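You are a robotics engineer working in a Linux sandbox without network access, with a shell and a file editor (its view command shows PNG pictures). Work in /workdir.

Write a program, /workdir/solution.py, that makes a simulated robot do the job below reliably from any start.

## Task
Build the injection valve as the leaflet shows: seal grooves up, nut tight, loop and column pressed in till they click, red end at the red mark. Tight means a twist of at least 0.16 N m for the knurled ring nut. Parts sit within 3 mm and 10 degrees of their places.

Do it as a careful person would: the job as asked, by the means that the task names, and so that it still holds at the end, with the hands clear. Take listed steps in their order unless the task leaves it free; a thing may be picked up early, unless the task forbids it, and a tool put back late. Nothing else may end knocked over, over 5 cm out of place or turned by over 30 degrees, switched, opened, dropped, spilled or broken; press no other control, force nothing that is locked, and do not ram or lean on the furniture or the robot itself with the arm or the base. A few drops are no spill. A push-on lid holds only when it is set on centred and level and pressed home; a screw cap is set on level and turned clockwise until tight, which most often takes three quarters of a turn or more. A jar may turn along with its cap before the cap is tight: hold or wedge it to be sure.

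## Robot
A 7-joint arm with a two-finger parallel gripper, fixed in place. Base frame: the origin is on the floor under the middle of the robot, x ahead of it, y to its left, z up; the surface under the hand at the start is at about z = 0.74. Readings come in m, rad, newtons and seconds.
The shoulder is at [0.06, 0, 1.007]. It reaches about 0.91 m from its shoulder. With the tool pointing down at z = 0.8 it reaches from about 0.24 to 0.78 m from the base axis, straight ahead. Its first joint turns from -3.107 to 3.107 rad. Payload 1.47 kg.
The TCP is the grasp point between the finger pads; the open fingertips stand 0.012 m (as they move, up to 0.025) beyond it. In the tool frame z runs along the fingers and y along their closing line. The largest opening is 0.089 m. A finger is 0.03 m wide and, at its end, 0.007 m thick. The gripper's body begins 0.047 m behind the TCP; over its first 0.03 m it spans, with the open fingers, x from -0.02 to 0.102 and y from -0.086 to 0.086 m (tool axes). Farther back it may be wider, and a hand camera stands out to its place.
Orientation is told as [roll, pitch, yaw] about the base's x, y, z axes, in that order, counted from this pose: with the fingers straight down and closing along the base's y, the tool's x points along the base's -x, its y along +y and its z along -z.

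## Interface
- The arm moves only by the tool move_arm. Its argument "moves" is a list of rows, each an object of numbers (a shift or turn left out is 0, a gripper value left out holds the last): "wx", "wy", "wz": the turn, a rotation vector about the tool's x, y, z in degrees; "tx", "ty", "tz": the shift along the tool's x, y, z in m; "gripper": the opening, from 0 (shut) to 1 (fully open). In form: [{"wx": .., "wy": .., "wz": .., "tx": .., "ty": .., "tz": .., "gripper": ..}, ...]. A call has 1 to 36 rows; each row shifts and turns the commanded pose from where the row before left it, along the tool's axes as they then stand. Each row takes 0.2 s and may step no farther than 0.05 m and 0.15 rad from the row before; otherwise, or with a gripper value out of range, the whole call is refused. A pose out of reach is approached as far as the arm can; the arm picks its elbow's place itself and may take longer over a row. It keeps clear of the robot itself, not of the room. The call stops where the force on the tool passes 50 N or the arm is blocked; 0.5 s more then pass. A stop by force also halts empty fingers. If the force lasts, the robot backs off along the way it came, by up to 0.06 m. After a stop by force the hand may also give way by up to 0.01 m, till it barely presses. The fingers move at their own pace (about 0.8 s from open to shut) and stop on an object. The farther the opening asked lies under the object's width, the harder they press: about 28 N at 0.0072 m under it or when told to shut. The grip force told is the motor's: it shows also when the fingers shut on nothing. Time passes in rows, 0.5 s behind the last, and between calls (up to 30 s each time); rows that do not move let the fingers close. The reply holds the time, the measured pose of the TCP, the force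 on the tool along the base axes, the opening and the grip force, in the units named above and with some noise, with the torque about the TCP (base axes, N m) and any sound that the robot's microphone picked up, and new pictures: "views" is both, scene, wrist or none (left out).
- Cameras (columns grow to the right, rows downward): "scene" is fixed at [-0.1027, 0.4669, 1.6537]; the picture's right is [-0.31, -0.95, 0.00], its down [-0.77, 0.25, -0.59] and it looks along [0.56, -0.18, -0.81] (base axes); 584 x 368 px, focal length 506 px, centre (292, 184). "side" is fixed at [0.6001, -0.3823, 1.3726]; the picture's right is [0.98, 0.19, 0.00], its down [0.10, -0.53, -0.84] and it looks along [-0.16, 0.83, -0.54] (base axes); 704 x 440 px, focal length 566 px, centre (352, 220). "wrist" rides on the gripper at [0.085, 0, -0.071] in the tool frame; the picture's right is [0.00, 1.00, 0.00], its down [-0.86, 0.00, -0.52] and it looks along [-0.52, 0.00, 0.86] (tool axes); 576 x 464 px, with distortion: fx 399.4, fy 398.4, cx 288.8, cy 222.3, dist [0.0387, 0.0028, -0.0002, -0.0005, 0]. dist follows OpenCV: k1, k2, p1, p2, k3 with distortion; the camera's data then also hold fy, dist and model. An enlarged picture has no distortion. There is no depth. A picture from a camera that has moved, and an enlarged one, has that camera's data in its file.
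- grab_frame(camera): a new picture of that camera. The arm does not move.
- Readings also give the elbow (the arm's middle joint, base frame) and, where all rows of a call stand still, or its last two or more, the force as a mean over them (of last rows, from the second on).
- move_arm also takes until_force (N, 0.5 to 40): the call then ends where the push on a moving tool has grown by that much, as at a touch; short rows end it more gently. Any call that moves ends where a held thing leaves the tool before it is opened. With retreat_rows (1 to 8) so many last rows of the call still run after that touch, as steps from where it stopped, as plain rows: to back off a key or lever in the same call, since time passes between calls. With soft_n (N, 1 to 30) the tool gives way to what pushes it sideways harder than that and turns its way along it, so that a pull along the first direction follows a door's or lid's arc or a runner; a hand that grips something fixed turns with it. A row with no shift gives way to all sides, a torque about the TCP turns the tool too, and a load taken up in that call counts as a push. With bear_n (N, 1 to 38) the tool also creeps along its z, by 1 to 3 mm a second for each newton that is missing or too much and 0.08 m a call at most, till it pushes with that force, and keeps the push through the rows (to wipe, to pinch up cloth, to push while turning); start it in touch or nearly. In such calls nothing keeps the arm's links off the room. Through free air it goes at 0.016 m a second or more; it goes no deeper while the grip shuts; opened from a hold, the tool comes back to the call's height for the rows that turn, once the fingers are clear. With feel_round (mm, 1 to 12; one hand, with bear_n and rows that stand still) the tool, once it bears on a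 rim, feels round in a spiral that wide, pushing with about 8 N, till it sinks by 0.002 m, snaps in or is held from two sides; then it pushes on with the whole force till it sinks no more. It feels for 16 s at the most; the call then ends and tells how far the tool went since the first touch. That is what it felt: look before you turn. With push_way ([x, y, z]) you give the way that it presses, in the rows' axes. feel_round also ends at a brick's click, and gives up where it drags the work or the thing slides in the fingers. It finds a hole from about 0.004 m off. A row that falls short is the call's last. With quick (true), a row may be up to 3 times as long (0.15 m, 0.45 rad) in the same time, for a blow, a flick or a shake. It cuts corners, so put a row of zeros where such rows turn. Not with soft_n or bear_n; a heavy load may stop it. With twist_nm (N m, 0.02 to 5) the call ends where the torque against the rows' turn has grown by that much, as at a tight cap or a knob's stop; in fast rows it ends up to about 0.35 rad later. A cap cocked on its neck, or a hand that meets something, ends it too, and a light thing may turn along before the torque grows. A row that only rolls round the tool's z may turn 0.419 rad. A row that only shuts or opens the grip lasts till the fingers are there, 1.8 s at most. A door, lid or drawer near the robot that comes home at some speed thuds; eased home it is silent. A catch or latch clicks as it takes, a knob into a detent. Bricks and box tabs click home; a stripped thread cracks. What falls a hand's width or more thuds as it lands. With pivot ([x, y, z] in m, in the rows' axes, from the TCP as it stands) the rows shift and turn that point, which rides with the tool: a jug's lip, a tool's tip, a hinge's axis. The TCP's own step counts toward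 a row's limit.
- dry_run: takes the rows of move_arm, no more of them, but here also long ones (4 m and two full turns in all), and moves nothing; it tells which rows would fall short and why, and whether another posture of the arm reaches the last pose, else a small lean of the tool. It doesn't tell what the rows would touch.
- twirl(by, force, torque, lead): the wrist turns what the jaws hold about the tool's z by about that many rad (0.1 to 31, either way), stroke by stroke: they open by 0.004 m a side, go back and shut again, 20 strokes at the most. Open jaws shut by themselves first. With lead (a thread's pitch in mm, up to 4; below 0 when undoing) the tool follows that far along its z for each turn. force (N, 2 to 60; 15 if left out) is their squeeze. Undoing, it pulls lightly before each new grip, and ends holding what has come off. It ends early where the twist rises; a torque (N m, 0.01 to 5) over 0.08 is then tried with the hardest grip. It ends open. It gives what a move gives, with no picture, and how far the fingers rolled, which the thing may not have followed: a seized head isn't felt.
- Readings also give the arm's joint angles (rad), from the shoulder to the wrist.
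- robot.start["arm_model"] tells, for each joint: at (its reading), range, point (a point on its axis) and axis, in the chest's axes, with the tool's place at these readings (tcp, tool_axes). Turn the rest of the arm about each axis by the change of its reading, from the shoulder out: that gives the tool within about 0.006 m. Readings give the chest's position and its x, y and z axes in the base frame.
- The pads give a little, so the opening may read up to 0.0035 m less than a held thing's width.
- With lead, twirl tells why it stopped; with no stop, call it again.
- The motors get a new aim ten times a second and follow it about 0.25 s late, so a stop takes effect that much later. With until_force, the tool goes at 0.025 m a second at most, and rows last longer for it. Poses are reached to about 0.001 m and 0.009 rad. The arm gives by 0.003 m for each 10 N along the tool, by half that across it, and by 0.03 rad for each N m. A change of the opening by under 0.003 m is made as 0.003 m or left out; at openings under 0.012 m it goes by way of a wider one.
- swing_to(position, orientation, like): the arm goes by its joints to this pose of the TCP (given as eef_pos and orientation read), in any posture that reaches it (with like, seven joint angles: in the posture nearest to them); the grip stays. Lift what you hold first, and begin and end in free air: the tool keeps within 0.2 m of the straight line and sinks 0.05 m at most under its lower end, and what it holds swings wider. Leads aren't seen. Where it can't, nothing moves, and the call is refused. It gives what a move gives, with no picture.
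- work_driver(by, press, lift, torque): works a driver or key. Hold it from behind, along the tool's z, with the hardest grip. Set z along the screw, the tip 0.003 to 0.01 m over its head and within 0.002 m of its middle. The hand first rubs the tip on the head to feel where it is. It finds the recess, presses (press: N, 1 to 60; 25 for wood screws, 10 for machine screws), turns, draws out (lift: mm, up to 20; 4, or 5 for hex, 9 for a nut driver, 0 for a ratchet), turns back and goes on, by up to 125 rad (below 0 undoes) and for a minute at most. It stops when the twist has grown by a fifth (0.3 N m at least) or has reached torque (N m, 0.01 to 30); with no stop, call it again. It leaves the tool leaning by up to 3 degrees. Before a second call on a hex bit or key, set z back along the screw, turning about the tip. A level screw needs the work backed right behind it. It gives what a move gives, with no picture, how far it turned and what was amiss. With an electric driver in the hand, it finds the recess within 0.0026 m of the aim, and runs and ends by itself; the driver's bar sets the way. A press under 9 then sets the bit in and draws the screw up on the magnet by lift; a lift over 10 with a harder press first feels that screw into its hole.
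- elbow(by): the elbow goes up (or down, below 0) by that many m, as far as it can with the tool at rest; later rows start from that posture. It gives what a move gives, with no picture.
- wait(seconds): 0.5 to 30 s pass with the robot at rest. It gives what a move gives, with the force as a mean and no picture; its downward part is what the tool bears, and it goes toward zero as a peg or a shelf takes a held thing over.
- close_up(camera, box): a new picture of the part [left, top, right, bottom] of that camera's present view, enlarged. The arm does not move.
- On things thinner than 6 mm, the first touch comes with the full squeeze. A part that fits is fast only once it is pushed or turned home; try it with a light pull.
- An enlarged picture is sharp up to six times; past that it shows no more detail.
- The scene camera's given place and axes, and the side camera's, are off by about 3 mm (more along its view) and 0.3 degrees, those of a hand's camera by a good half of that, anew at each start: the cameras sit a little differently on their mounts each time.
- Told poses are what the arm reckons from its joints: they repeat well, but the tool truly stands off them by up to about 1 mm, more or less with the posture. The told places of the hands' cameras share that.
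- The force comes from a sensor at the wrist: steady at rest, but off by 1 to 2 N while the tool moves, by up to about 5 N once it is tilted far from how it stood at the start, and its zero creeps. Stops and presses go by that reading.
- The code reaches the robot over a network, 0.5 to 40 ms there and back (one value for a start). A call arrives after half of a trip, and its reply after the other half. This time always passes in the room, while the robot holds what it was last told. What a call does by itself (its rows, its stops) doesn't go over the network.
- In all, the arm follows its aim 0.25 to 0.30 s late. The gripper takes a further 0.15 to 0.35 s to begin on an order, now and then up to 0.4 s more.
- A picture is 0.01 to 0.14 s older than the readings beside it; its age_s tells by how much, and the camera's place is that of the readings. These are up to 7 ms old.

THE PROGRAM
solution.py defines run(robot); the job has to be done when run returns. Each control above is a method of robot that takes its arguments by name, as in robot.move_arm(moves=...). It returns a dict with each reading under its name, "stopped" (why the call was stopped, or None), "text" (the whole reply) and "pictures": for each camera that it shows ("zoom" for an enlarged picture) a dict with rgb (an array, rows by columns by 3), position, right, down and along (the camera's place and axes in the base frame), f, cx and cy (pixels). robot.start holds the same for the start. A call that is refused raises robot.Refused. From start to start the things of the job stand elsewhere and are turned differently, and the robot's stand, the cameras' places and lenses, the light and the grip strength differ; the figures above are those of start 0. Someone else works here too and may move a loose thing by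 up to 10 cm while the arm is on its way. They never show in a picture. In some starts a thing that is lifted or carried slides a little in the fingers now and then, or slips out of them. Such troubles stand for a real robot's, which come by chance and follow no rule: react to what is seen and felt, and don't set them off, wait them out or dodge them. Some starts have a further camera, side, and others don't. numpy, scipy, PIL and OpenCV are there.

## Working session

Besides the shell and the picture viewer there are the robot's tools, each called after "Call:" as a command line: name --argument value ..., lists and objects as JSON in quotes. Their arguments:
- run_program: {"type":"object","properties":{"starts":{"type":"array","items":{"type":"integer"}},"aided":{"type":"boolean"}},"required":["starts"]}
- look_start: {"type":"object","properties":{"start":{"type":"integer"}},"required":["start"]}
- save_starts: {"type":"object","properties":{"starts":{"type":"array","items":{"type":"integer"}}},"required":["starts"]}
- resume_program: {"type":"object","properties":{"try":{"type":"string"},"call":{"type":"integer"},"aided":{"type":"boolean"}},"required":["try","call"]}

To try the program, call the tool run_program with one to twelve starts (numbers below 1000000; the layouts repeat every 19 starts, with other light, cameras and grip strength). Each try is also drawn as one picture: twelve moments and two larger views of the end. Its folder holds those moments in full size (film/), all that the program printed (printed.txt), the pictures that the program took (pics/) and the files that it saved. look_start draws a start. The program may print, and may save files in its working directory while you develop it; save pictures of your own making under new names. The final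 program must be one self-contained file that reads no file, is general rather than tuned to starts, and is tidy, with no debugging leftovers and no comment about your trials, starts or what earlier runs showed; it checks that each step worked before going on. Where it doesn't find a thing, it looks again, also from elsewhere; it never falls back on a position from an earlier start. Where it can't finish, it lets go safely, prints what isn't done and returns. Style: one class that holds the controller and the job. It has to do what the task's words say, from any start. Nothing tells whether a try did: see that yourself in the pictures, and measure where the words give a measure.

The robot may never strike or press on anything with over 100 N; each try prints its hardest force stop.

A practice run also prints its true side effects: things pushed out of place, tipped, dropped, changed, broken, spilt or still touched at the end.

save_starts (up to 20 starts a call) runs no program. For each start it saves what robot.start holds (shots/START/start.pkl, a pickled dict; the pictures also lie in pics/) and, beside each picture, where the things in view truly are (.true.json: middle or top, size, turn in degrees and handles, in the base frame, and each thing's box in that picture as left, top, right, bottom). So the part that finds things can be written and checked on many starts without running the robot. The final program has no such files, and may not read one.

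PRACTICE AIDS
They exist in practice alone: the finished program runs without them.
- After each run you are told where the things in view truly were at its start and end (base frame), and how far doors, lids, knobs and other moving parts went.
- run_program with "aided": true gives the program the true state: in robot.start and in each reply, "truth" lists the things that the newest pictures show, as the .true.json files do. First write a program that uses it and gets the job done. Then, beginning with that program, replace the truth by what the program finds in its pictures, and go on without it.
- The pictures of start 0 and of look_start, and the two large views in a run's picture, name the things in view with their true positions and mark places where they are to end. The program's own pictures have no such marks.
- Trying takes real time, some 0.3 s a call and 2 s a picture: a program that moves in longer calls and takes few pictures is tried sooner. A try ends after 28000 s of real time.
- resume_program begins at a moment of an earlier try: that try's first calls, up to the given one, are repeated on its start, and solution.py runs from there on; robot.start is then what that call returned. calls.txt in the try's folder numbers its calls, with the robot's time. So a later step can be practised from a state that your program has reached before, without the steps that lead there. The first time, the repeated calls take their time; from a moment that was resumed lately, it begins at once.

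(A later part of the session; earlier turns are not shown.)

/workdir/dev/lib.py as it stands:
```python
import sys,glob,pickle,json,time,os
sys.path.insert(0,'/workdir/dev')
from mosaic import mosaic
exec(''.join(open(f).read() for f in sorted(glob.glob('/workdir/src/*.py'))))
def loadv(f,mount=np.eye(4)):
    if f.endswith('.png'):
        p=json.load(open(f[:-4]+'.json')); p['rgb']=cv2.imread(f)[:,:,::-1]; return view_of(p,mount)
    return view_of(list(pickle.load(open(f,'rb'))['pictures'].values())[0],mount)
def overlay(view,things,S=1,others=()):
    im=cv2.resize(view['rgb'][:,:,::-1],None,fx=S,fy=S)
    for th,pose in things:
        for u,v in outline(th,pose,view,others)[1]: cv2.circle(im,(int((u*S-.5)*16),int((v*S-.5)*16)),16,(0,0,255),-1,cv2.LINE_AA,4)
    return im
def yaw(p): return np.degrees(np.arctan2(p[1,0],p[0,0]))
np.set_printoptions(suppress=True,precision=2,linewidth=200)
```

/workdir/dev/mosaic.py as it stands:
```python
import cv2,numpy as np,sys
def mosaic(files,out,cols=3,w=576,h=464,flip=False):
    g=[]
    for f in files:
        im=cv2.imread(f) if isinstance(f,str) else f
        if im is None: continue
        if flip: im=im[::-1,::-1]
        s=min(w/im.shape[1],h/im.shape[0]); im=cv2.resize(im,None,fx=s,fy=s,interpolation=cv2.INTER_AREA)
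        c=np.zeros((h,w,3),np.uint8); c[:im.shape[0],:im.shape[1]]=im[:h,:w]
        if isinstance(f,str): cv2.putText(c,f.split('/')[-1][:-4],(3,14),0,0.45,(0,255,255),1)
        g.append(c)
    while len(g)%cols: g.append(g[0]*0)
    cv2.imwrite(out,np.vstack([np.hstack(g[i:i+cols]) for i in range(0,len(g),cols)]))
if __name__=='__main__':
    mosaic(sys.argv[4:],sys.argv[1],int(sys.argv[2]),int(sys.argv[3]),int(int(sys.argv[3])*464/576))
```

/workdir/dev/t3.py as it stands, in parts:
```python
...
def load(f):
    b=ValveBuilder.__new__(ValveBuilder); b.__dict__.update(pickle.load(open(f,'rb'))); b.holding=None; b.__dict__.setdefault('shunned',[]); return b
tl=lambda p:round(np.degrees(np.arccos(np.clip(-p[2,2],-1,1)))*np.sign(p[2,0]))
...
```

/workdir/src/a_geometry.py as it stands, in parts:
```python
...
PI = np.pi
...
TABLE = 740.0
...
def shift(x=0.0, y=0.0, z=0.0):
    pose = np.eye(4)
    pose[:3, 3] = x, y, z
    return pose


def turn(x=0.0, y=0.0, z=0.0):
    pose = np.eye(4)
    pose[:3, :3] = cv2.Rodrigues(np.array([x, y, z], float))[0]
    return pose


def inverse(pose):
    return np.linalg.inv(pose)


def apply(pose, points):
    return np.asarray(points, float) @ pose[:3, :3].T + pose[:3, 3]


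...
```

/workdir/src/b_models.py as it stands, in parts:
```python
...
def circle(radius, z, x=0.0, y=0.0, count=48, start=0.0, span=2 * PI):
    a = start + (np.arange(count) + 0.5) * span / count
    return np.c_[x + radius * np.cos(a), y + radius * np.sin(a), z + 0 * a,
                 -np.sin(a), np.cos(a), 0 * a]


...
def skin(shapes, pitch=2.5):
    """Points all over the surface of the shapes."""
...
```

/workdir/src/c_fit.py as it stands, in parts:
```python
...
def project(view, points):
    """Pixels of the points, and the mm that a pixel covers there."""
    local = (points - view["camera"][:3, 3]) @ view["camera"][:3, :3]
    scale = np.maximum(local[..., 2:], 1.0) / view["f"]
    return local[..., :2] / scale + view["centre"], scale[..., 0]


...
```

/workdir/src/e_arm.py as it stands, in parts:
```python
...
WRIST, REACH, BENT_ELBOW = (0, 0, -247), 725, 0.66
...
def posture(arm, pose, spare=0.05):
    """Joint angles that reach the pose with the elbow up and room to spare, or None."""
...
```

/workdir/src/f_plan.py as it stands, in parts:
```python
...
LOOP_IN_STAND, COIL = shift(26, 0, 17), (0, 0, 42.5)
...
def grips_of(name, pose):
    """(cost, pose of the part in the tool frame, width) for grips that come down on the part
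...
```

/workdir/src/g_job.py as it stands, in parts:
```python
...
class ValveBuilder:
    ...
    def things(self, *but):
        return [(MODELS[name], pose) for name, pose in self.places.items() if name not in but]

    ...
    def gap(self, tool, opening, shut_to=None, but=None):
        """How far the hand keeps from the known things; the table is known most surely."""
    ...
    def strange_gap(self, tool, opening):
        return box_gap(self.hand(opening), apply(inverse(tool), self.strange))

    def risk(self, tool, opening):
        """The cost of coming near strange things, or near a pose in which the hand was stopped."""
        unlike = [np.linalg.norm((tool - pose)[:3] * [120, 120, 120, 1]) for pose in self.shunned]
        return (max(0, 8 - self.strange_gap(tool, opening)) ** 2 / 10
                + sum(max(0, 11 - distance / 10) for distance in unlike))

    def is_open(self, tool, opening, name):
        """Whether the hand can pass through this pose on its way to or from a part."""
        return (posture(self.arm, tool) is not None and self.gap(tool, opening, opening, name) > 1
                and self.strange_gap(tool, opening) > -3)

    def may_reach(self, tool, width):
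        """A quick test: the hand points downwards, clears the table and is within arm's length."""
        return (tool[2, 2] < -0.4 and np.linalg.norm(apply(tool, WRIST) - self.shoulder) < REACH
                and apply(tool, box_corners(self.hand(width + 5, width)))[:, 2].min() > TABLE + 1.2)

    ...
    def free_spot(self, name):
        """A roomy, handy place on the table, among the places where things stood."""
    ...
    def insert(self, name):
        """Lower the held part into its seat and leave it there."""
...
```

View /workdir/runs/040_start32/film.png

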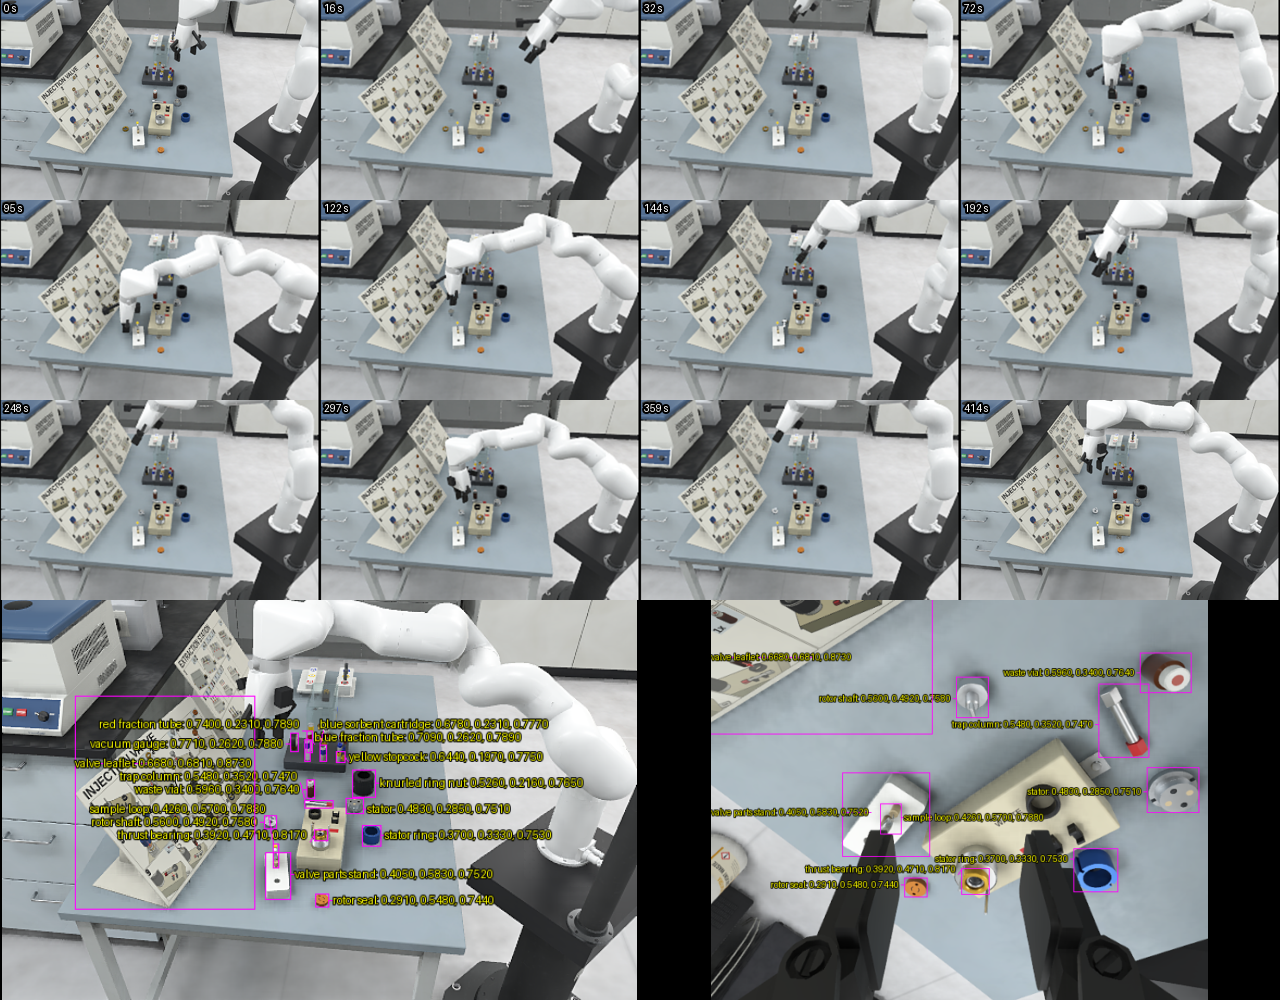

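```bash
cd /workdir && for s in 29 26; do echo == $s; grep -n "FORCED\|install\|search\|choose_grip.*\(NONE\|DETOUR\)\|shove\|thud\|Not fitted" runs/040_start$s/log.txt | cut -c1-170 | tail -22; done; sed -n 1,214p src/d_find.py
```

```text
== 29
988:[685 cpu128] search rotor [585.9 -86.5 753.3] y-122.0 t90.0 up0.0 ERR[ 1.2  0.3 -0.7] true y-122.0 t90
989:[685 cpu3] choose_grip rotor DETOUR [586.  -86.4 740. ] y24.9 t0.0 tilt 48>-42 open 39 held [14.1  0.  41.1] y14.4 t42.0
1083:[761 cpu26] search rotor [588.3 -85.8 740.7] y-155.7 t0.0 up1.0 ERR[ 1.3 -0.8  0.2] true y25.0 t0
1109:[813] FORCED DROP seal 1/14
1111:install seal: FD
1117:[822] search seal [411.9 242.9 739.8] y152.9 t0.0 up1.0 ERR[ 0.9 -0.1 -0.2] true y153.0 t0
1138:[864] FORCED DROP ring 15/29
1139:[866]  F[ 0.  -0.4  1. ] T[0.08, 0.07, 0.01] w56.6 part [-84.2 122.5 160. ] y-141.9 t9.5 :: heard: thud
1140:install ring: FD
1147:[872 cpu1] search ring [692.6 281.7 754. ] y151.5 t39.3 up0.8 ERR[0.4 0.8 0.1] true y152.0 t141
1189:[954] FORCED DROP nut 9/21
1190:[955]  F[-0.1 -0.3  0. ] T[0.07, -0.01, 0.0] w69.9 part [191.3 -50.  145.2] y-163.2 t0.3 :: heard: thud
1191:install nut: FD
1193:[956]  F[-0.2 -0.2  0.2] T[0.05, 0.0, -0.01] w69.9 tool [509.7 -36.3 969.6] y1.5 t0.1 :: heard: thud
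1194:[958]  F[ 0.  -0.4  1. ] T[0.06, 0.1, 0.01] w88.9 tool [ 463.    -0.4 1135.4] y0.1 t31.3 :: heard: thud
1221:install nut: it was not found
1265:install nut: it was not found
1307:install nut: it was not found
1345:install nut: it was not found
1373:install nut: it was not found
1405:install nut: it was not found
1407:Not fitted: ring nut, sample loop, trap column, waste vial
== 26
38:[101] FORCED DROP bearing 1/17
40:install bearing: FD
46:[111] search bearing [168.5 414.5 739.4] y90.0 t0.0 up1.0 ERR[ 0.5 -0.5 -0.6] true y0.0 t0
50:install bearing: it slipped out of the fingers
64:[135 cpu2] search bearing [151.1 439.8 739.7] y32.3 t0.0 up1.0 ERR[ 1.1 -0.2 -0.3] true y0.0 t0
108:[202] FORCED DROP seal 8/14
109:[203]  F[ 0.3 -0.1 -1. ] T[0.01, 0.05, 0.0] w42.8 part [ -6.1 -62.7 126.1] y177.0 t0.2 :: heard: thud
110:install seal: FD
112:[205]  F[ 0.2  0.4 -0.1] T[-0.06, 0.03, -0.01] w42.8 tool [309.8 464.8 971.1] y71.9 t0.2 :: heard: thud, thud
116:install seal: it was not found
120:install seal: it was not found
124:install seal: it was not found
128:install seal: it was not found
132:install seal: it was not found
136:install seal: it was not found
138:Not fitted: rotor seal, stator ring, stator, ring nut, sample loop, trap column, waste vial
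# ---------------------------------------------------------------- spotting things by colour

# For each thing, patches that it bears: colour, middle, least and most area in mm^2.
KEYS = dict(
    base=[("red", (51.2, -26, 45), 130, 480)],
    stand=[("yellow", (26, 0, 78), 40, 330)],
    bearing=[("yellow", (0, 0, 5), 150, 900), ("pale", (0, 0, 5), 150, 900)],
    rotor=[("dot", (9.5, 0, 35), 3, 60), ("busy", (0, 0, 22), 250, 2600)],
    seal=[("orange", (0, 0, 5), 150, 1100)],
    ring=[("blue", (0, 0, 15), 400, 2600)],
    stator=[("dot", (10, 0, 22), 3, 60), ("busy", (0, 0, 10), 400, 3200)],
    nut=[("black", (0, 0, 50), 250, 1500), ("dark", (0, 0, 25), 1500, 6000)],
    loop=[("yellow", (0, 0, 58), 30, 330)],
    column=[("red", (0, 0, -29), 100, 480)],
    vial=[("pink", (0, 0, 48), 12, 130), ("brown", (0, 0, 17), 150, 1200)])


def colour_masks(view):
    if "masks" not in view:
        smooth = cv2.GaussianBlur(view["rgb"].astype(np.float32) / 255, (0, 0), 0.6)
        hue, richness, light = cv2.split(cv2.cvtColor(smooth, cv2.COLOR_RGB2HSV))
        around = cv2.morphologyEx(light, cv2.MORPH_CLOSE, np.ones((9, 9)))
        level, hue = np.median(light), wrap(hue, 360)
        slope = np.hypot(*(abs(cv2.Sobel(view["tone"], -1, *order, scale=1 / 8)).max(2)
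                           for order in ((1, 0), (0, 1))))
        view["masks"] = dict(
            red=(abs(hue + 2) < 14) & (richness > 0.48) & (light > 0.55 * level),
            orange=(abs(hue - 24) < 12) & (richness > 0.33) & (light > 0.5 * level),
            yellow=(abs(hue - 50) < 18) & (richness > 0.36) & (light > 0.3 * level),
            pale=(abs(hue - 55) < 25) & (richness > 0.14),
            pink=(abs(hue - 3) < 20) & (richness > 0.16) & (light > 0.7 * level),
            blue=(abs(hue + 143) < 20) & (richness > 0.42),
            brown=(abs(hue - 8) < 28) & (richness > 0.3) & (light < 0.75 * level),
            black=light < 0.16 * level, dark=light < 0.55 * level,
            busy=cv2.morphologyEx((slope > 0.016).astype(np.uint8), cv2.MORPH_CLOSE,
                                  np.ones((9, 9))) > 0,
            dot=(light < 0.72 * around) & (around > 0.55 * level) & (richness < 0.35))
    return view["masks"]


def patches(view, colour, least, most, covered):
    """The middles of the patches of a colour that have about such an area.  A long patch of
    edges may be several things side by side; the middles of its thirds come last."""
    mask = (colour_masks(view)[colour] & ~covered).astype(np.uint8)
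    count, labels, stats, middles = cv2.connectedComponentsWithStats(mask)
    whole, thirds = [], []
    for label in range(1, count):
        scale = project(view, cast(view, middles[label], TABLE + 30))[1]
        area, length = stats[label, 4] * scale ** 2, stats[label, 2:4].max() * scale / most ** 0.5
        if least < area < most and length < 2.2:
            whole.append(middles[label] + 0.5)
        if colour == "busy" and most / 3 < area < 2.5 * most and 1.15 < length < 2.8:
            pixels = np.argwhere(labels.T == label) + 0.5
            thirds += list(kmeans(pixels, pixels[::len(pixels) // 3 + 1])[0])
    return whole + thirds


def wheel(thing, pose, view, pivot, angles, blur):
    """Turn the thing about the upright through a pivot to where its edges match best."""
    points, _, normals, scale = outline(thing, pose, view)
    if len(points) < 15:
        return pose
    pixels = np.stack([project(view, apply(swivel(np.eye(4), a * UP, pivot), points))[0]
                       for a in angles])
    turned = (normals @ [1, 1j]) * np.exp(-1j * np.asarray(angles))[:, None]
    scores = edge_match(view, pixels, np.stack([turned.real, turned.imag], -1), blur / scale)
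    scores = (scores * in_picture(view, pixels)).sum(1)
    return swivel(pose, angles[scores.argmax()] * UP, pivot)


@functools.lru_cache(None)
def resting(name, lie):
    """The thing on the plane z = 0, lying with its axis at a tilt and rolled about that axis."""
    pose = turn(y=lie[0]) @ turn(z=PI / 2 + lie[1])
    return shift(z=-apply(pose, MODELS[name]["skin"])[:, 2].min()) @ pose


def levelled(name, pose):
    """The nearest pose in which a part lies as it does on a level top."""
    axis = pose[:3, 1 if name == "loop" else 2]
    tilt, hinge = angle_between(axis, UP), np.cross(UP, axis)
    usual = min((0, FLAT, PI, *PARTS[name]["tilts"]), key=lambda usual: abs(usual - tilt))
    pose = swivel(pose, (usual - tilt) * hinge / max(np.linalg.norm(hinge), 1e-9),
                  apply(pose, MODELS[name]["middle"]))
    height = apply(pose, MODELS[name]["skin"])[:, 2].min() - TABLE
    return shift(z=-height) @ pose if height < 5 else pose


def guesses(name, lie, view, key, point, blur=0.45):
    """(score, pose) for the ways in which the thing can lie like that with one of its
    keys at the point.  A small patch tells the key's place closely, a large one roughly."""
    thing, rest = MODELS[name], resting(name, lie)
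    pose = shift(*point - apply(rest, key[1])) @ rest
    if key[3] < 500:
        pose = wheel(thing, pose, view, point, np.arange(0, 2 * PI, 0.05), 2.0)
        return [sweep(thing, pose, view, 4, blur=blur)]
    return [sweep(thing, swivel(pose, angle * UP, point), view, 10, blur=blur)
            for angle in np.linspace(0, 2 * PI, 1 + int(20 * abs(np.sin(lie[0]))), endpoint=False)]


def distinct(found, least):
    """The poses among (score, pose) that score enough, the best first, without near doubles."""
    kept = []
    for score, pose in sorted(found, key=first, reverse=True):
        if score < least:
            break
        ends = apply(pose, [[0, 0, 0], [0, 0, 30]])
        if all(abs(ends - before).max() > 8 for before in kept):
            kept.append(ends)
            yield pose


def flattened(view, other, height):
    """The other view's tones as this view would show them, if all were flat at that height."""
    corners = np.array([[0, 0], [1, 0], [1, 1], [0, 1]]) * view["size"]
    there = project(other, cast(view, corners, height))[0]
    warp = cv2.getPerspectiveTransform(*((p - 0.5).astype(np.float32) for p in (there, corners)))
    return cv2.warpPerspective(other["tone"], warp, tuple(view["size"].tolist()))


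def unchanged(view, before):
    """The pixels that look as they did in an earlier view from about the same place."""
    old = flattened(view, before, TABLE)
    low, high = (f(old, np.ones((3, 3))) for f in (cv2.erode, cv2.dilate))
    changed = (np.maximum(low - view["tone"], view["tone"] - high).max(2) > 0.045).astype(np.uint8)
    changed = cv2.morphologyEx(changed, cv2.MORPH_OPEN, np.ones((2, 2)))
    return cv2.dilate(changed, np.ones((11, 11))) == 0


def ring_tones(view, pose, radii, height):
    """The red tones that the view shows along circles round a thing's axis."""
    rings = np.stack([circle(radius, height)[:, :3] for radius in radii])
    pixels = project(view, apply(pose, rings))[0] - 0.5
    return cv2.remap(view["tone"], pixels.astype(np.float32), None, cv2.INTER_LINEAR)[..., 0]


def grooved(view, pose):
    """Whether the face of a seal that is uppermost in this pose shows the dark grooves."""
    tones = ring_tones(view, pose, np.arange(3.5, 7, 0.25), 8)
    return (tones.min(0) < 0.85 * np.percentile(tones, 80)).mean() > 0.2


def wide_open(view, pose, height):
    """Whether that end of a nut shows the wide bore, and not the flange of its top."""
    inner, rim = ring_tones(view, pose, (20, 25), height)
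    return np.median(inner / np.maximum(rim, 0.01)) < 0.86


def knurl_agrees(view, pose):
    """Whether the lines on the side of a nut run along the axis that it has in this pose."""
    side = dict(MODELS["nut"], marks=posts(circle(27.6, 0)[:, :2], 10, 40))
    _, pixels, normals, scale = outline(side, pose, view, only_marks=True)
    along, across = (edge_match(view, pixels, ways, 1.5 / scale).sum()
                     for ways in (normals, normals[:, ::-1] * [1, -1]))
    return along >= across


def facing(name, view, pose):
    """The pose, turned end for end if the seal's grooves, the nut's bore or the column's red
    end ask for it."""
    if name == "seal" and abs(pose[2, 2]) > 0.7:
        pose = pose if pose[2, 2] > 0 else pose @ turned_over(8)
        return pose if grooved(view, pose) else pose @ turned_over(8)
    if name == "nut":
        eye = apply(inverse(pose), view["camera"][:3, 3]) - 25 * UP
        if abs(eye[2]) - 25 > 0.25 * np.linalg.norm(eye):
            top = eye[2] > 0
            return pose @ turned_over(50) if wide_open(view, pose, 50 * top) == top else pose
    if name == "column":
        pixels = project(view, apply(pose, [[0, 0, -29], [0, 0, 29]]))[0]
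        if in_picture(view, pixels).all():
            redness = [view["tone"][v, u] @ [1, -1, 0] for u, v in pixels.astype(int)]
            return pose if redness[0] > redness[1] - 0.1 else pose @ turned_over(0)
    return pose


def shadow_of(view, things, grow):
    """The pixels that the (model, pose) things cover, with a rim of so many pixels."""
    mask = np.zeros(view["rgb"].shape[:2], np.uint8)
    for thing, pose in things:
        for shape in thing["solid"]:
            pixels = project(view, apply(pose, skin([shape], 12)))[0]
            cv2.fillConvexPoly(mask, cv2.convexHull(np.clip(pixels, -4e3, 4e3).astype(np.int32)), 1)
    return cv2.dilate(mask, np.ones((2 * grow + 1,) * 2, np.uint8)) > 0


def relief(view, others, blind):
    """The points on a view's edges, each at the height for which the other views agree with it."""
    def unlikeness(other, depth):
        change = view["tone"] - flattened(view, other, eye[2] - depth)
        return cv2.blur(abs(change - cv2.blur(change, (9, 9))).sum(2), (7, 7))[v, u]

    eye, nearness = view["camera"][:3, 3], np.linspace(1 / 1400, 1 / 220, 140)
    blind[:20] = blind[-20:] = blind[:, :24] = blind[:, -24:] = True
    v, u = np.nonzero((edge_distances(view).min(0) == 0) & ~blind)
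    costs = np.array([sum(unlikeness(other, 1 / near) for other in others) for near in nearness])
    steps, best = np.arange(len(nearness)), costs[1:-1].argmin(0) + 1
    before, least, after = (costs[best + k, np.arange(len(u))] for k in (-1, 0, 1))
    sure = np.where(abs(steps[:, None] - best) < 4, np.inf, costs).min(0) > 1.35 * least + 0.01
    best = best + (before - after) / (2 * np.maximum(before, after) - 2 * least + 1e-9)
    return cast(view, np.c_[u, v] + 0.5, eye[2] - 1 / np.interp(best, steps, nearness))[sure]


def pillars(points):
    """Points that fill the room under those of the points that stand up from the table."""
    points = points[points[:, 2] > TABLE + 12]
    points = points[cKDTree(points).query_ball_point(points, 5, return_length=True) > 4]
    points = points[np.argsort(-points[:, 2])]
    tops = points[np.unique(points[:, :2] // 4, axis=0, return_index=True)[1]]
    points = np.vstack([tops - drop * UP for drop in range(0, 300, 18)])
    return points[points[:, 2] > TABLE]
```

```bash
cd /workdir && cat > /tmp/d2.py <<'E'
import sys; sys.path.insert(0,'/workdir/dev')
from t3 import *
b=load('runs/040_start19/state_584.pkl'); b.shunned=[]
name='loop'
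for s in (1,-1):
  pose=shift(503.6,649.9,745.2)@turn(z=np.radians(54.9))@turn(x=s*PI/2)
  print(apply(pose,COIL))
pose=shift(503.6,649.9,745.2)@turn(z=np.radians(54.9))@turn(x=PI/2)
b.places[name]=pose
from collections import Counter
c=Counter()
for cost,held,width in grips_of(name,pose):
    tool=pose@inverse(held)
    if not b.may_reach(tool,width): c['reach',np.linalg.norm(apply(tool, WRIST) - b.shoulder) < REACH]+=1; continue
    g=b.gap(tool,width+5,width,name); j=posture(b.arm,tool,0.2)
    c['ok',g>1.2,j is not None, round(width), tl(tool)//8*8]+=1
    if g>1.2 and j is not None and c['p']<12: c['p']+=1; print(round(cost,1),tl(tool),round(width),round(g,1),round(b.risk(tool,width+5),1),round(b.strange_gap(tool,width+5)), b.is_open(tool@shift(z=-35),width+5,name))
print(c)
im=np.full((900,900,3),255,np.uint8)
def P(p): return int(900-p[1]),int(900-p[0])
for p in b.strange: cv2.circle(im,P(p),1,(0,int(min(255,(p[2]-740))),255),-1)
for th,po in b.things():
    for p in apply(po,th['skin']): cv2.circle(im,P(p),1,(80,80,80),-1)
cv2.circle(im,P(b.shoulder),6,(255,0,0),-1); cv2.circle(im,P(b.free_spot(name)),6,(0,200,0),-1)
cv2.imwrite('m.png',im)
E
python3 /tmp/d2.py
```

```text
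[538.37 625.46 745.2 ]
[468.83 674.34 745.2 ]
Counter({('reach', np.False_): 826})
```

View /workdir/runs/040_start19/film.png

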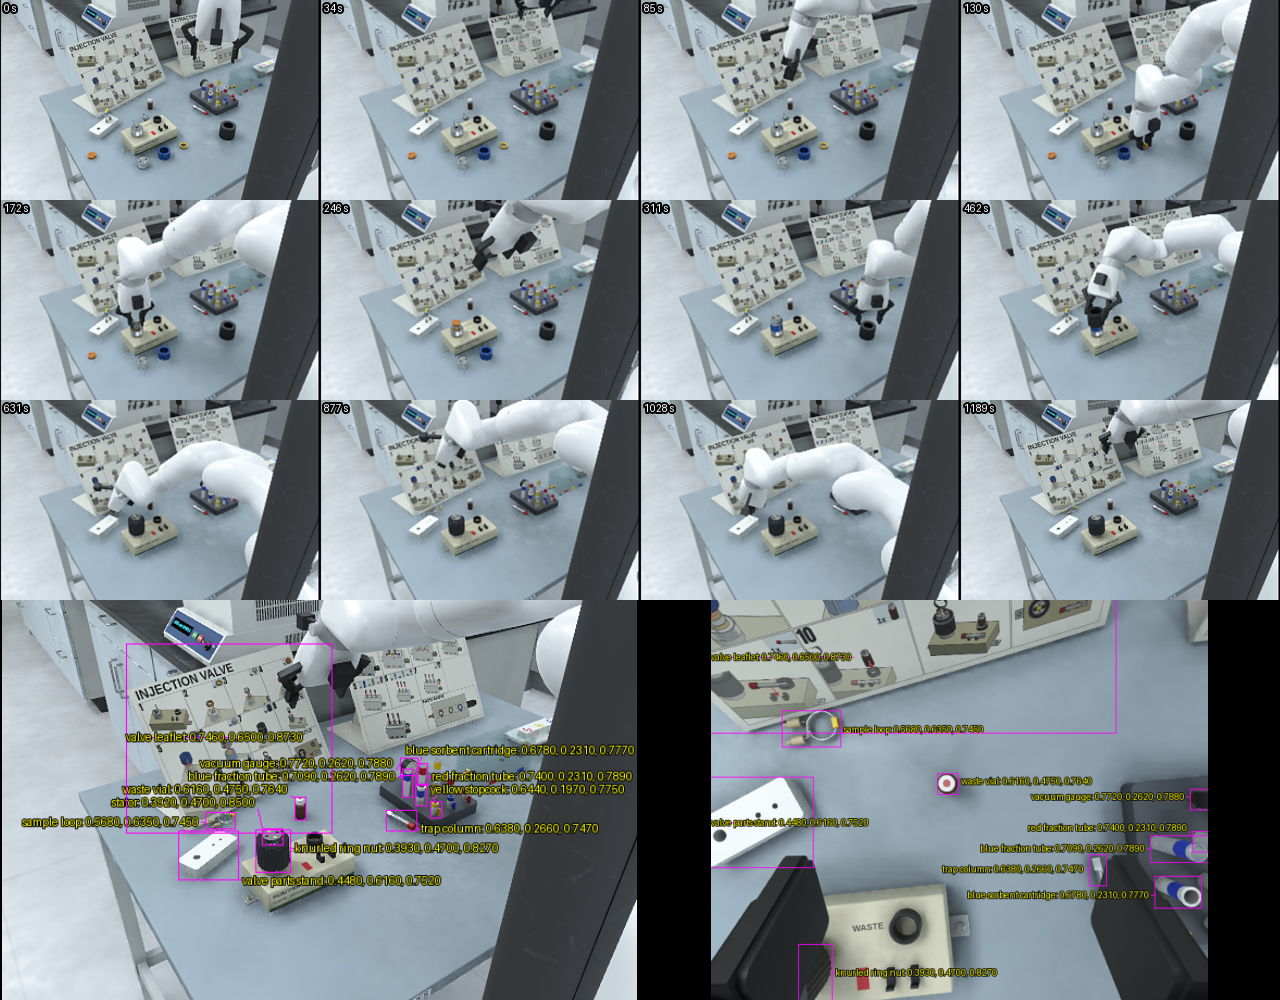

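```bash
cd /workdir && python3 dev/mosaic.py m.png 5 300 $(for s in 0 1 2 3 4 5 6 7 8 9 10 11 12 13 14 15 16 17 18 20; do ls shots/$s/pics/*scene.png; done) && sed -n 1,75p src/c_fit.py
```

```text
# ---------------------------------------------------------------- fitting models to pictures

DIRECTIONS = 8
RAY_STEPS = np.cumsum(np.linspace(0.4, 2.4, 64))


def told_camera(picture):
    axes = Rotation.from_matrix(np.c_[picture["right"], picture["down"], picture["along"]])
    return shift(*1000 * np.asarray(picture["position"])) @ turn(*axes.as_rotvec())


def view_of(picture, mount=np.eye(4)):
    """A picture without distortion, with its camera corrected by `mount`."""
    rgb, f = np.ascontiguousarray(picture["rgb"]), picture["f"]
    centre = np.array([picture["cx"], picture["cy"]], float)
    if picture.get("dist") is not None:
        lens = np.array([[f, 0, centre[0] - 0.5], [0, picture.get("fy", f), centre[1] - 0.5],
                         [0, 0, 1]])
        plain = lens.copy()
        plain[1, 1] = f
        rgb = cv2.undistort(rgb, lens, np.asarray(picture["dist"], float), None, plain)
    told = told_camera(picture)
    return dict(rgb=rgb, f=f, centre=centre, told=told, camera=told @ mount,
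                size=np.array(rgb.shape[1::-1]),
                tone=cv2.GaussianBlur(np.sqrt(rgb.astype(np.float32) / 255), (0, 0), 0.8))


def project(view, points):
    """Pixels of the points, and the mm that a pixel covers there."""
    local = (points - view["camera"][:3, 3]) @ view["camera"][:3, :3]
    scale = np.maximum(local[..., 2:], 1.0) / view["f"]
    return local[..., :2] / scale + view["centre"], scale[..., 0]


def cast(view, pixels, heights):
    """Where the rays through the pixels meet level planes."""
    rays = (pixels - view["centre"]) / view["f"] @ view["camera"][:3, :2].T + view["camera"][:3, 2]
    eye = view["camera"][:3, 3]
    return eye + rays * ((heights - eye[2]) / np.minimum(rays[..., 2], -1e-3))[..., None]


def in_picture(view, pixels, border=3):
    return ((pixels > border) & (pixels < view["size"] - border)).all(-1)


def hidden(points, eye, things):
    """Which of the points lie behind any of the (model, pose) things, seen from the eye."""
    rays = eye - points
    rays /= np.linalg.norm(rays, axis=1)[:, None]
    blocked = np.zeros(len(points), bool)
    for thing, pose in things:
        offset = apply(pose, thing["middle"]) - points
        ahead = (offset * rays).sum(1)
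        half = np.sqrt(np.maximum(thing["radius"] ** 2 - (offset ** 2).sum(1) + ahead ** 2, 0))
        near = np.flatnonzero(~blocked & (half > 0) & (ahead + half > 0))
        if len(near):
            steps = np.maximum(ahead - half, 0)[near, None] + RAY_STEPS * max(
                1.0, thing["radius"] / 60)
            local = (apply(inverse(pose), points[near])[:, None].astype(np.float32)
                     + ((rays[near] @ pose[:3, :3])[:, None] * steps[..., None]).astype(np.float32))
            blocked[near] = fills(thing, local, -0.1).any(1)
    return blocked


def outline(thing, pose, view, others=(), only_marks=False):
    """The edges that the view shows of a thing: points, pixels, normals and mm per pixel."""
    eye = view["camera"][:3, 3]
    edges = [thing["marks"]]
    if not only_marks:
        edges.append(thing["edges"])
        ex, ey, _ = apply(inverse(pose), eye)
        for x, y, radius, z0, z1 in thing["walls"]:
            facing = np.arctan2(ey - y, ex - x)
            aside = np.arccos(min(radius / max(np.hypot(ex - x, ey - y), 1e-6), 1))
            edges.append(posts([(x + radius * np.cos(a), y + radius * np.sin(a))
```

View /workdir/m.png

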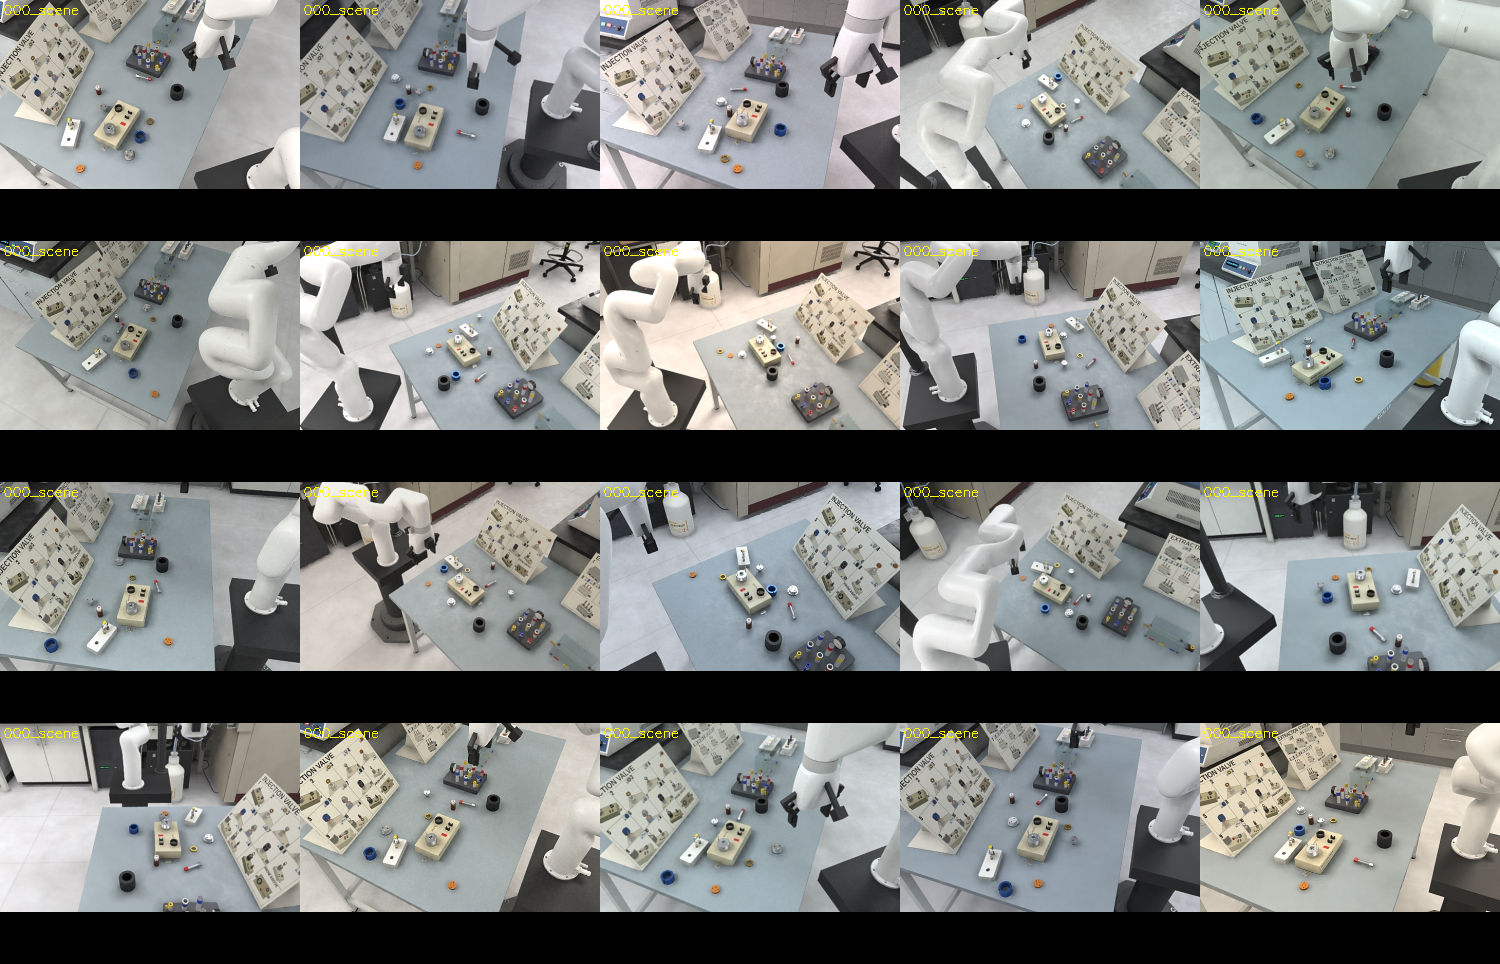

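```bash
cd /workdir && ls runs/*/overhead.pkl | wc -l; cat > dev/t_bare.py <<'E'
from t3 import *
def tones_at(view, points):
    pixels = project(view, points)[0] - 0.5
    return cv2.remap(view["tone"], pixels.astype(np.float32), None, cv2.INTER_LINEAR)
def bare_spots(views, known, spots):
    """Those of the spots round which a view shows only the colour that the known ones have."""
    tones = np.vstack([tones_at(view, known[None])[0] for view in views])
    colour = np.median(tones[tones.min(1) > 0], axis=0)
    disc = skin([(0, 0, 85, 0, 0)], 12)
    bare = np.zeros(len(spots), bool)
    for view in views:
        ratios = tones_at(view, spots[:, None] + disc) / colour
        bare |= ((np.ptp(ratios, axis=2) < 0.05) & (abs(ratios[..., 1] - 1) < 0.16)).all(1)
    return spots[bare]
out=[]
seen=set()
for f in sorted(glob.glob('runs/*/overhead.pkl'))[::-1]:
    d=os.path.dirname(f); s=d.split('start')[1]
    if s in seen: continue
    st=sorted(glob.glob(d+'/state_*'),key=os.path.getmtime)
    b=load(st[0])
    if not hasattr(b,'footprint') or len(b.footprint)<5: continue
    seen.add(s)
    views=pickle.load(open(f,'rb'))
    for v in views: v['tone']=v['tone'].astype(np.float32)
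    known=np.array([[*(a+k*(c-a)),TABLE] for a,c in itertools.combinations(b.footprint,2) for k in np.linspace(0,1,7)])
    grid=np.array([[x,y,TABLE] for x in range(100,800,20) for y in range(-400,800,20)],float)
    sp=bare_spots(views,known,grid)
    X,Y=np.meshgrid(np.arange(900,0,-3.),np.arange(900,-450,-3.),indexing='ij')
    pts=np.stack([X,Y,0*X+TABLE],-1)
    st=np.stack([tones_at(v,pts) for v in views]); im=(st.max(0)**2*255).clip(0,255).astype(np.uint8)[:,:,::-1].copy()
    for p in sp: cv2.circle(im,(int((900-p[1])/3),int((900-p[0])/3)),1,(0,0,255),-1)
    cv2.imwrite(f'/tmp/bare_{s}.png',im); out.append(f'/tmp/bare_{s}.png')
print(len(out))
os.system('python3 dev/mosaic.py m.png 4 400 '+' '.join(out[:16]))
E
python3 dev/t_bare.py
```

```text
10
10
```

View /workdir/m.png

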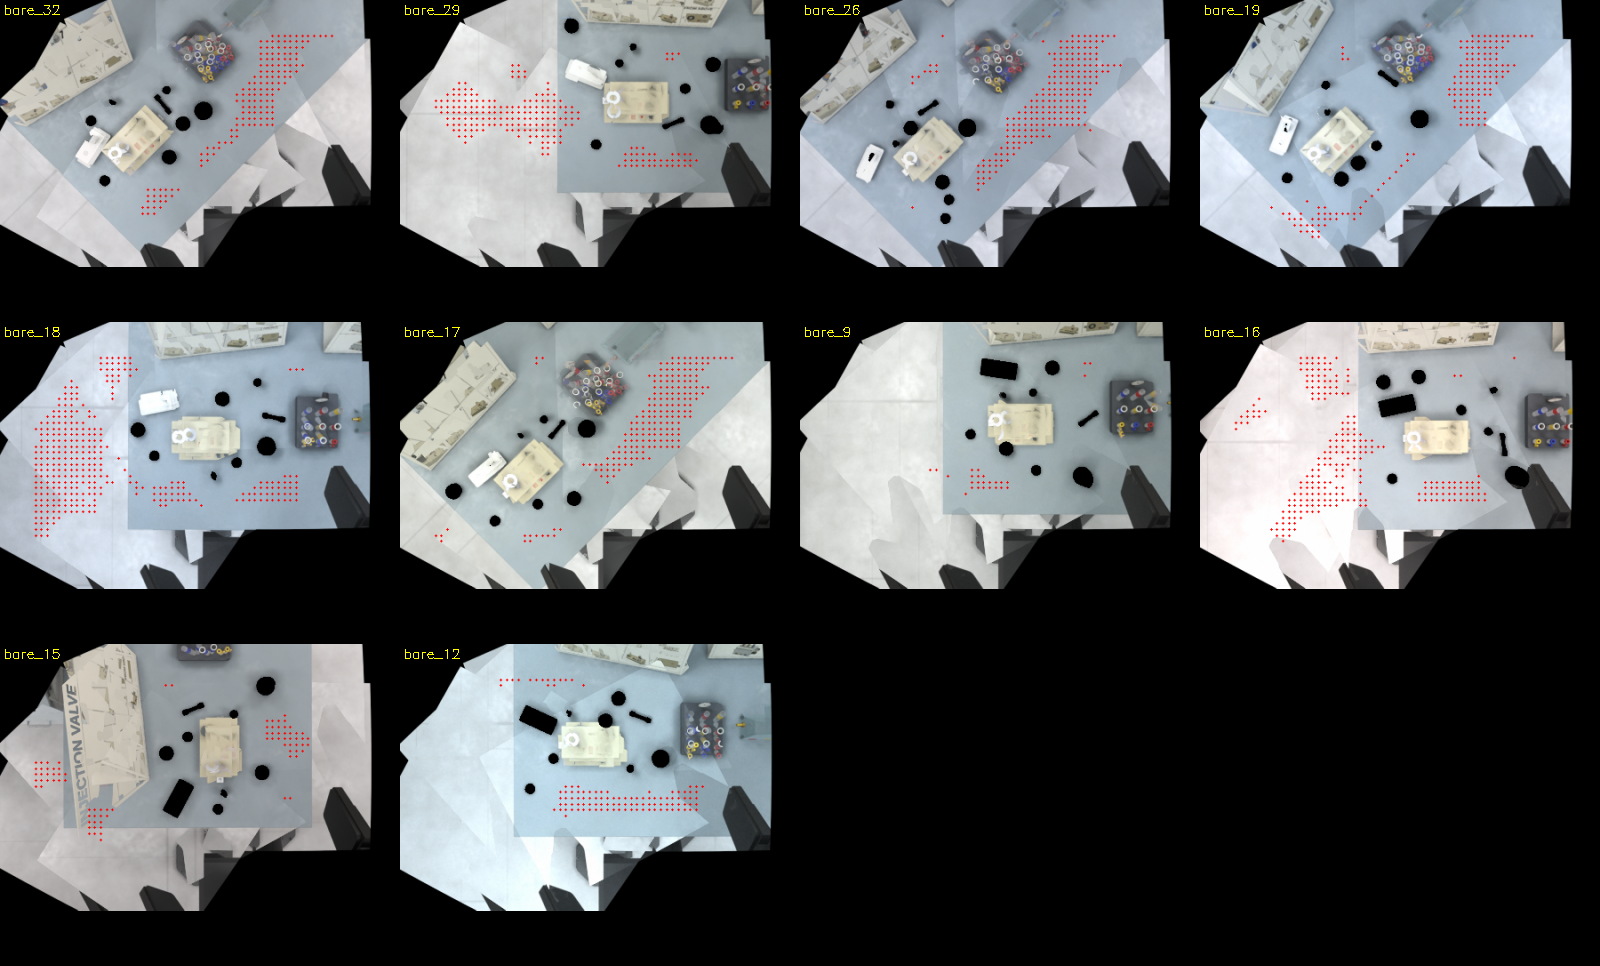

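```bash
cd /workdir && python3 - <<'E'
s=open('dev/t_bare.py').read()
a=s.index('def bare_spots'); b=s.index('out=[]')
s=s[:a]+'''def bare_spots(view, known, spots):
    """Those of the spots to which, and round which, the view shows nothing but plain table."""
    ways = spots[:, None] + np.linspace(0, 1, 30)[:, None] * (known[cKDTree(known).query(spots)[1]] - spots)[:, None]
    tones = tones_at(view, np.hstack([ways, spots[:, None] + skin([(0, 0, 80, 0, 0)], 12)]))
    table = tones_at(view, known[None])[0]
    table = table[table.min(1) > 0]
    if len(table) < len(known) / 3: return spots[:0]
    ratios = tones / np.median(table, axis=0)
    return spots[((np.ptp(ratios, axis=2) < 0.035) & (abs(ratios[..., 1] - 1) < 0.12)).all(1)]
'''+s[b:].replace('sp=bare_spots(views,known,grid)','sp=np.vstack([bare_spots(v,known,grid) for v in views])')
open('dev/t_bare.py','w').write(s)
E
python3 dev/t_bare.py
```

```text
10
```

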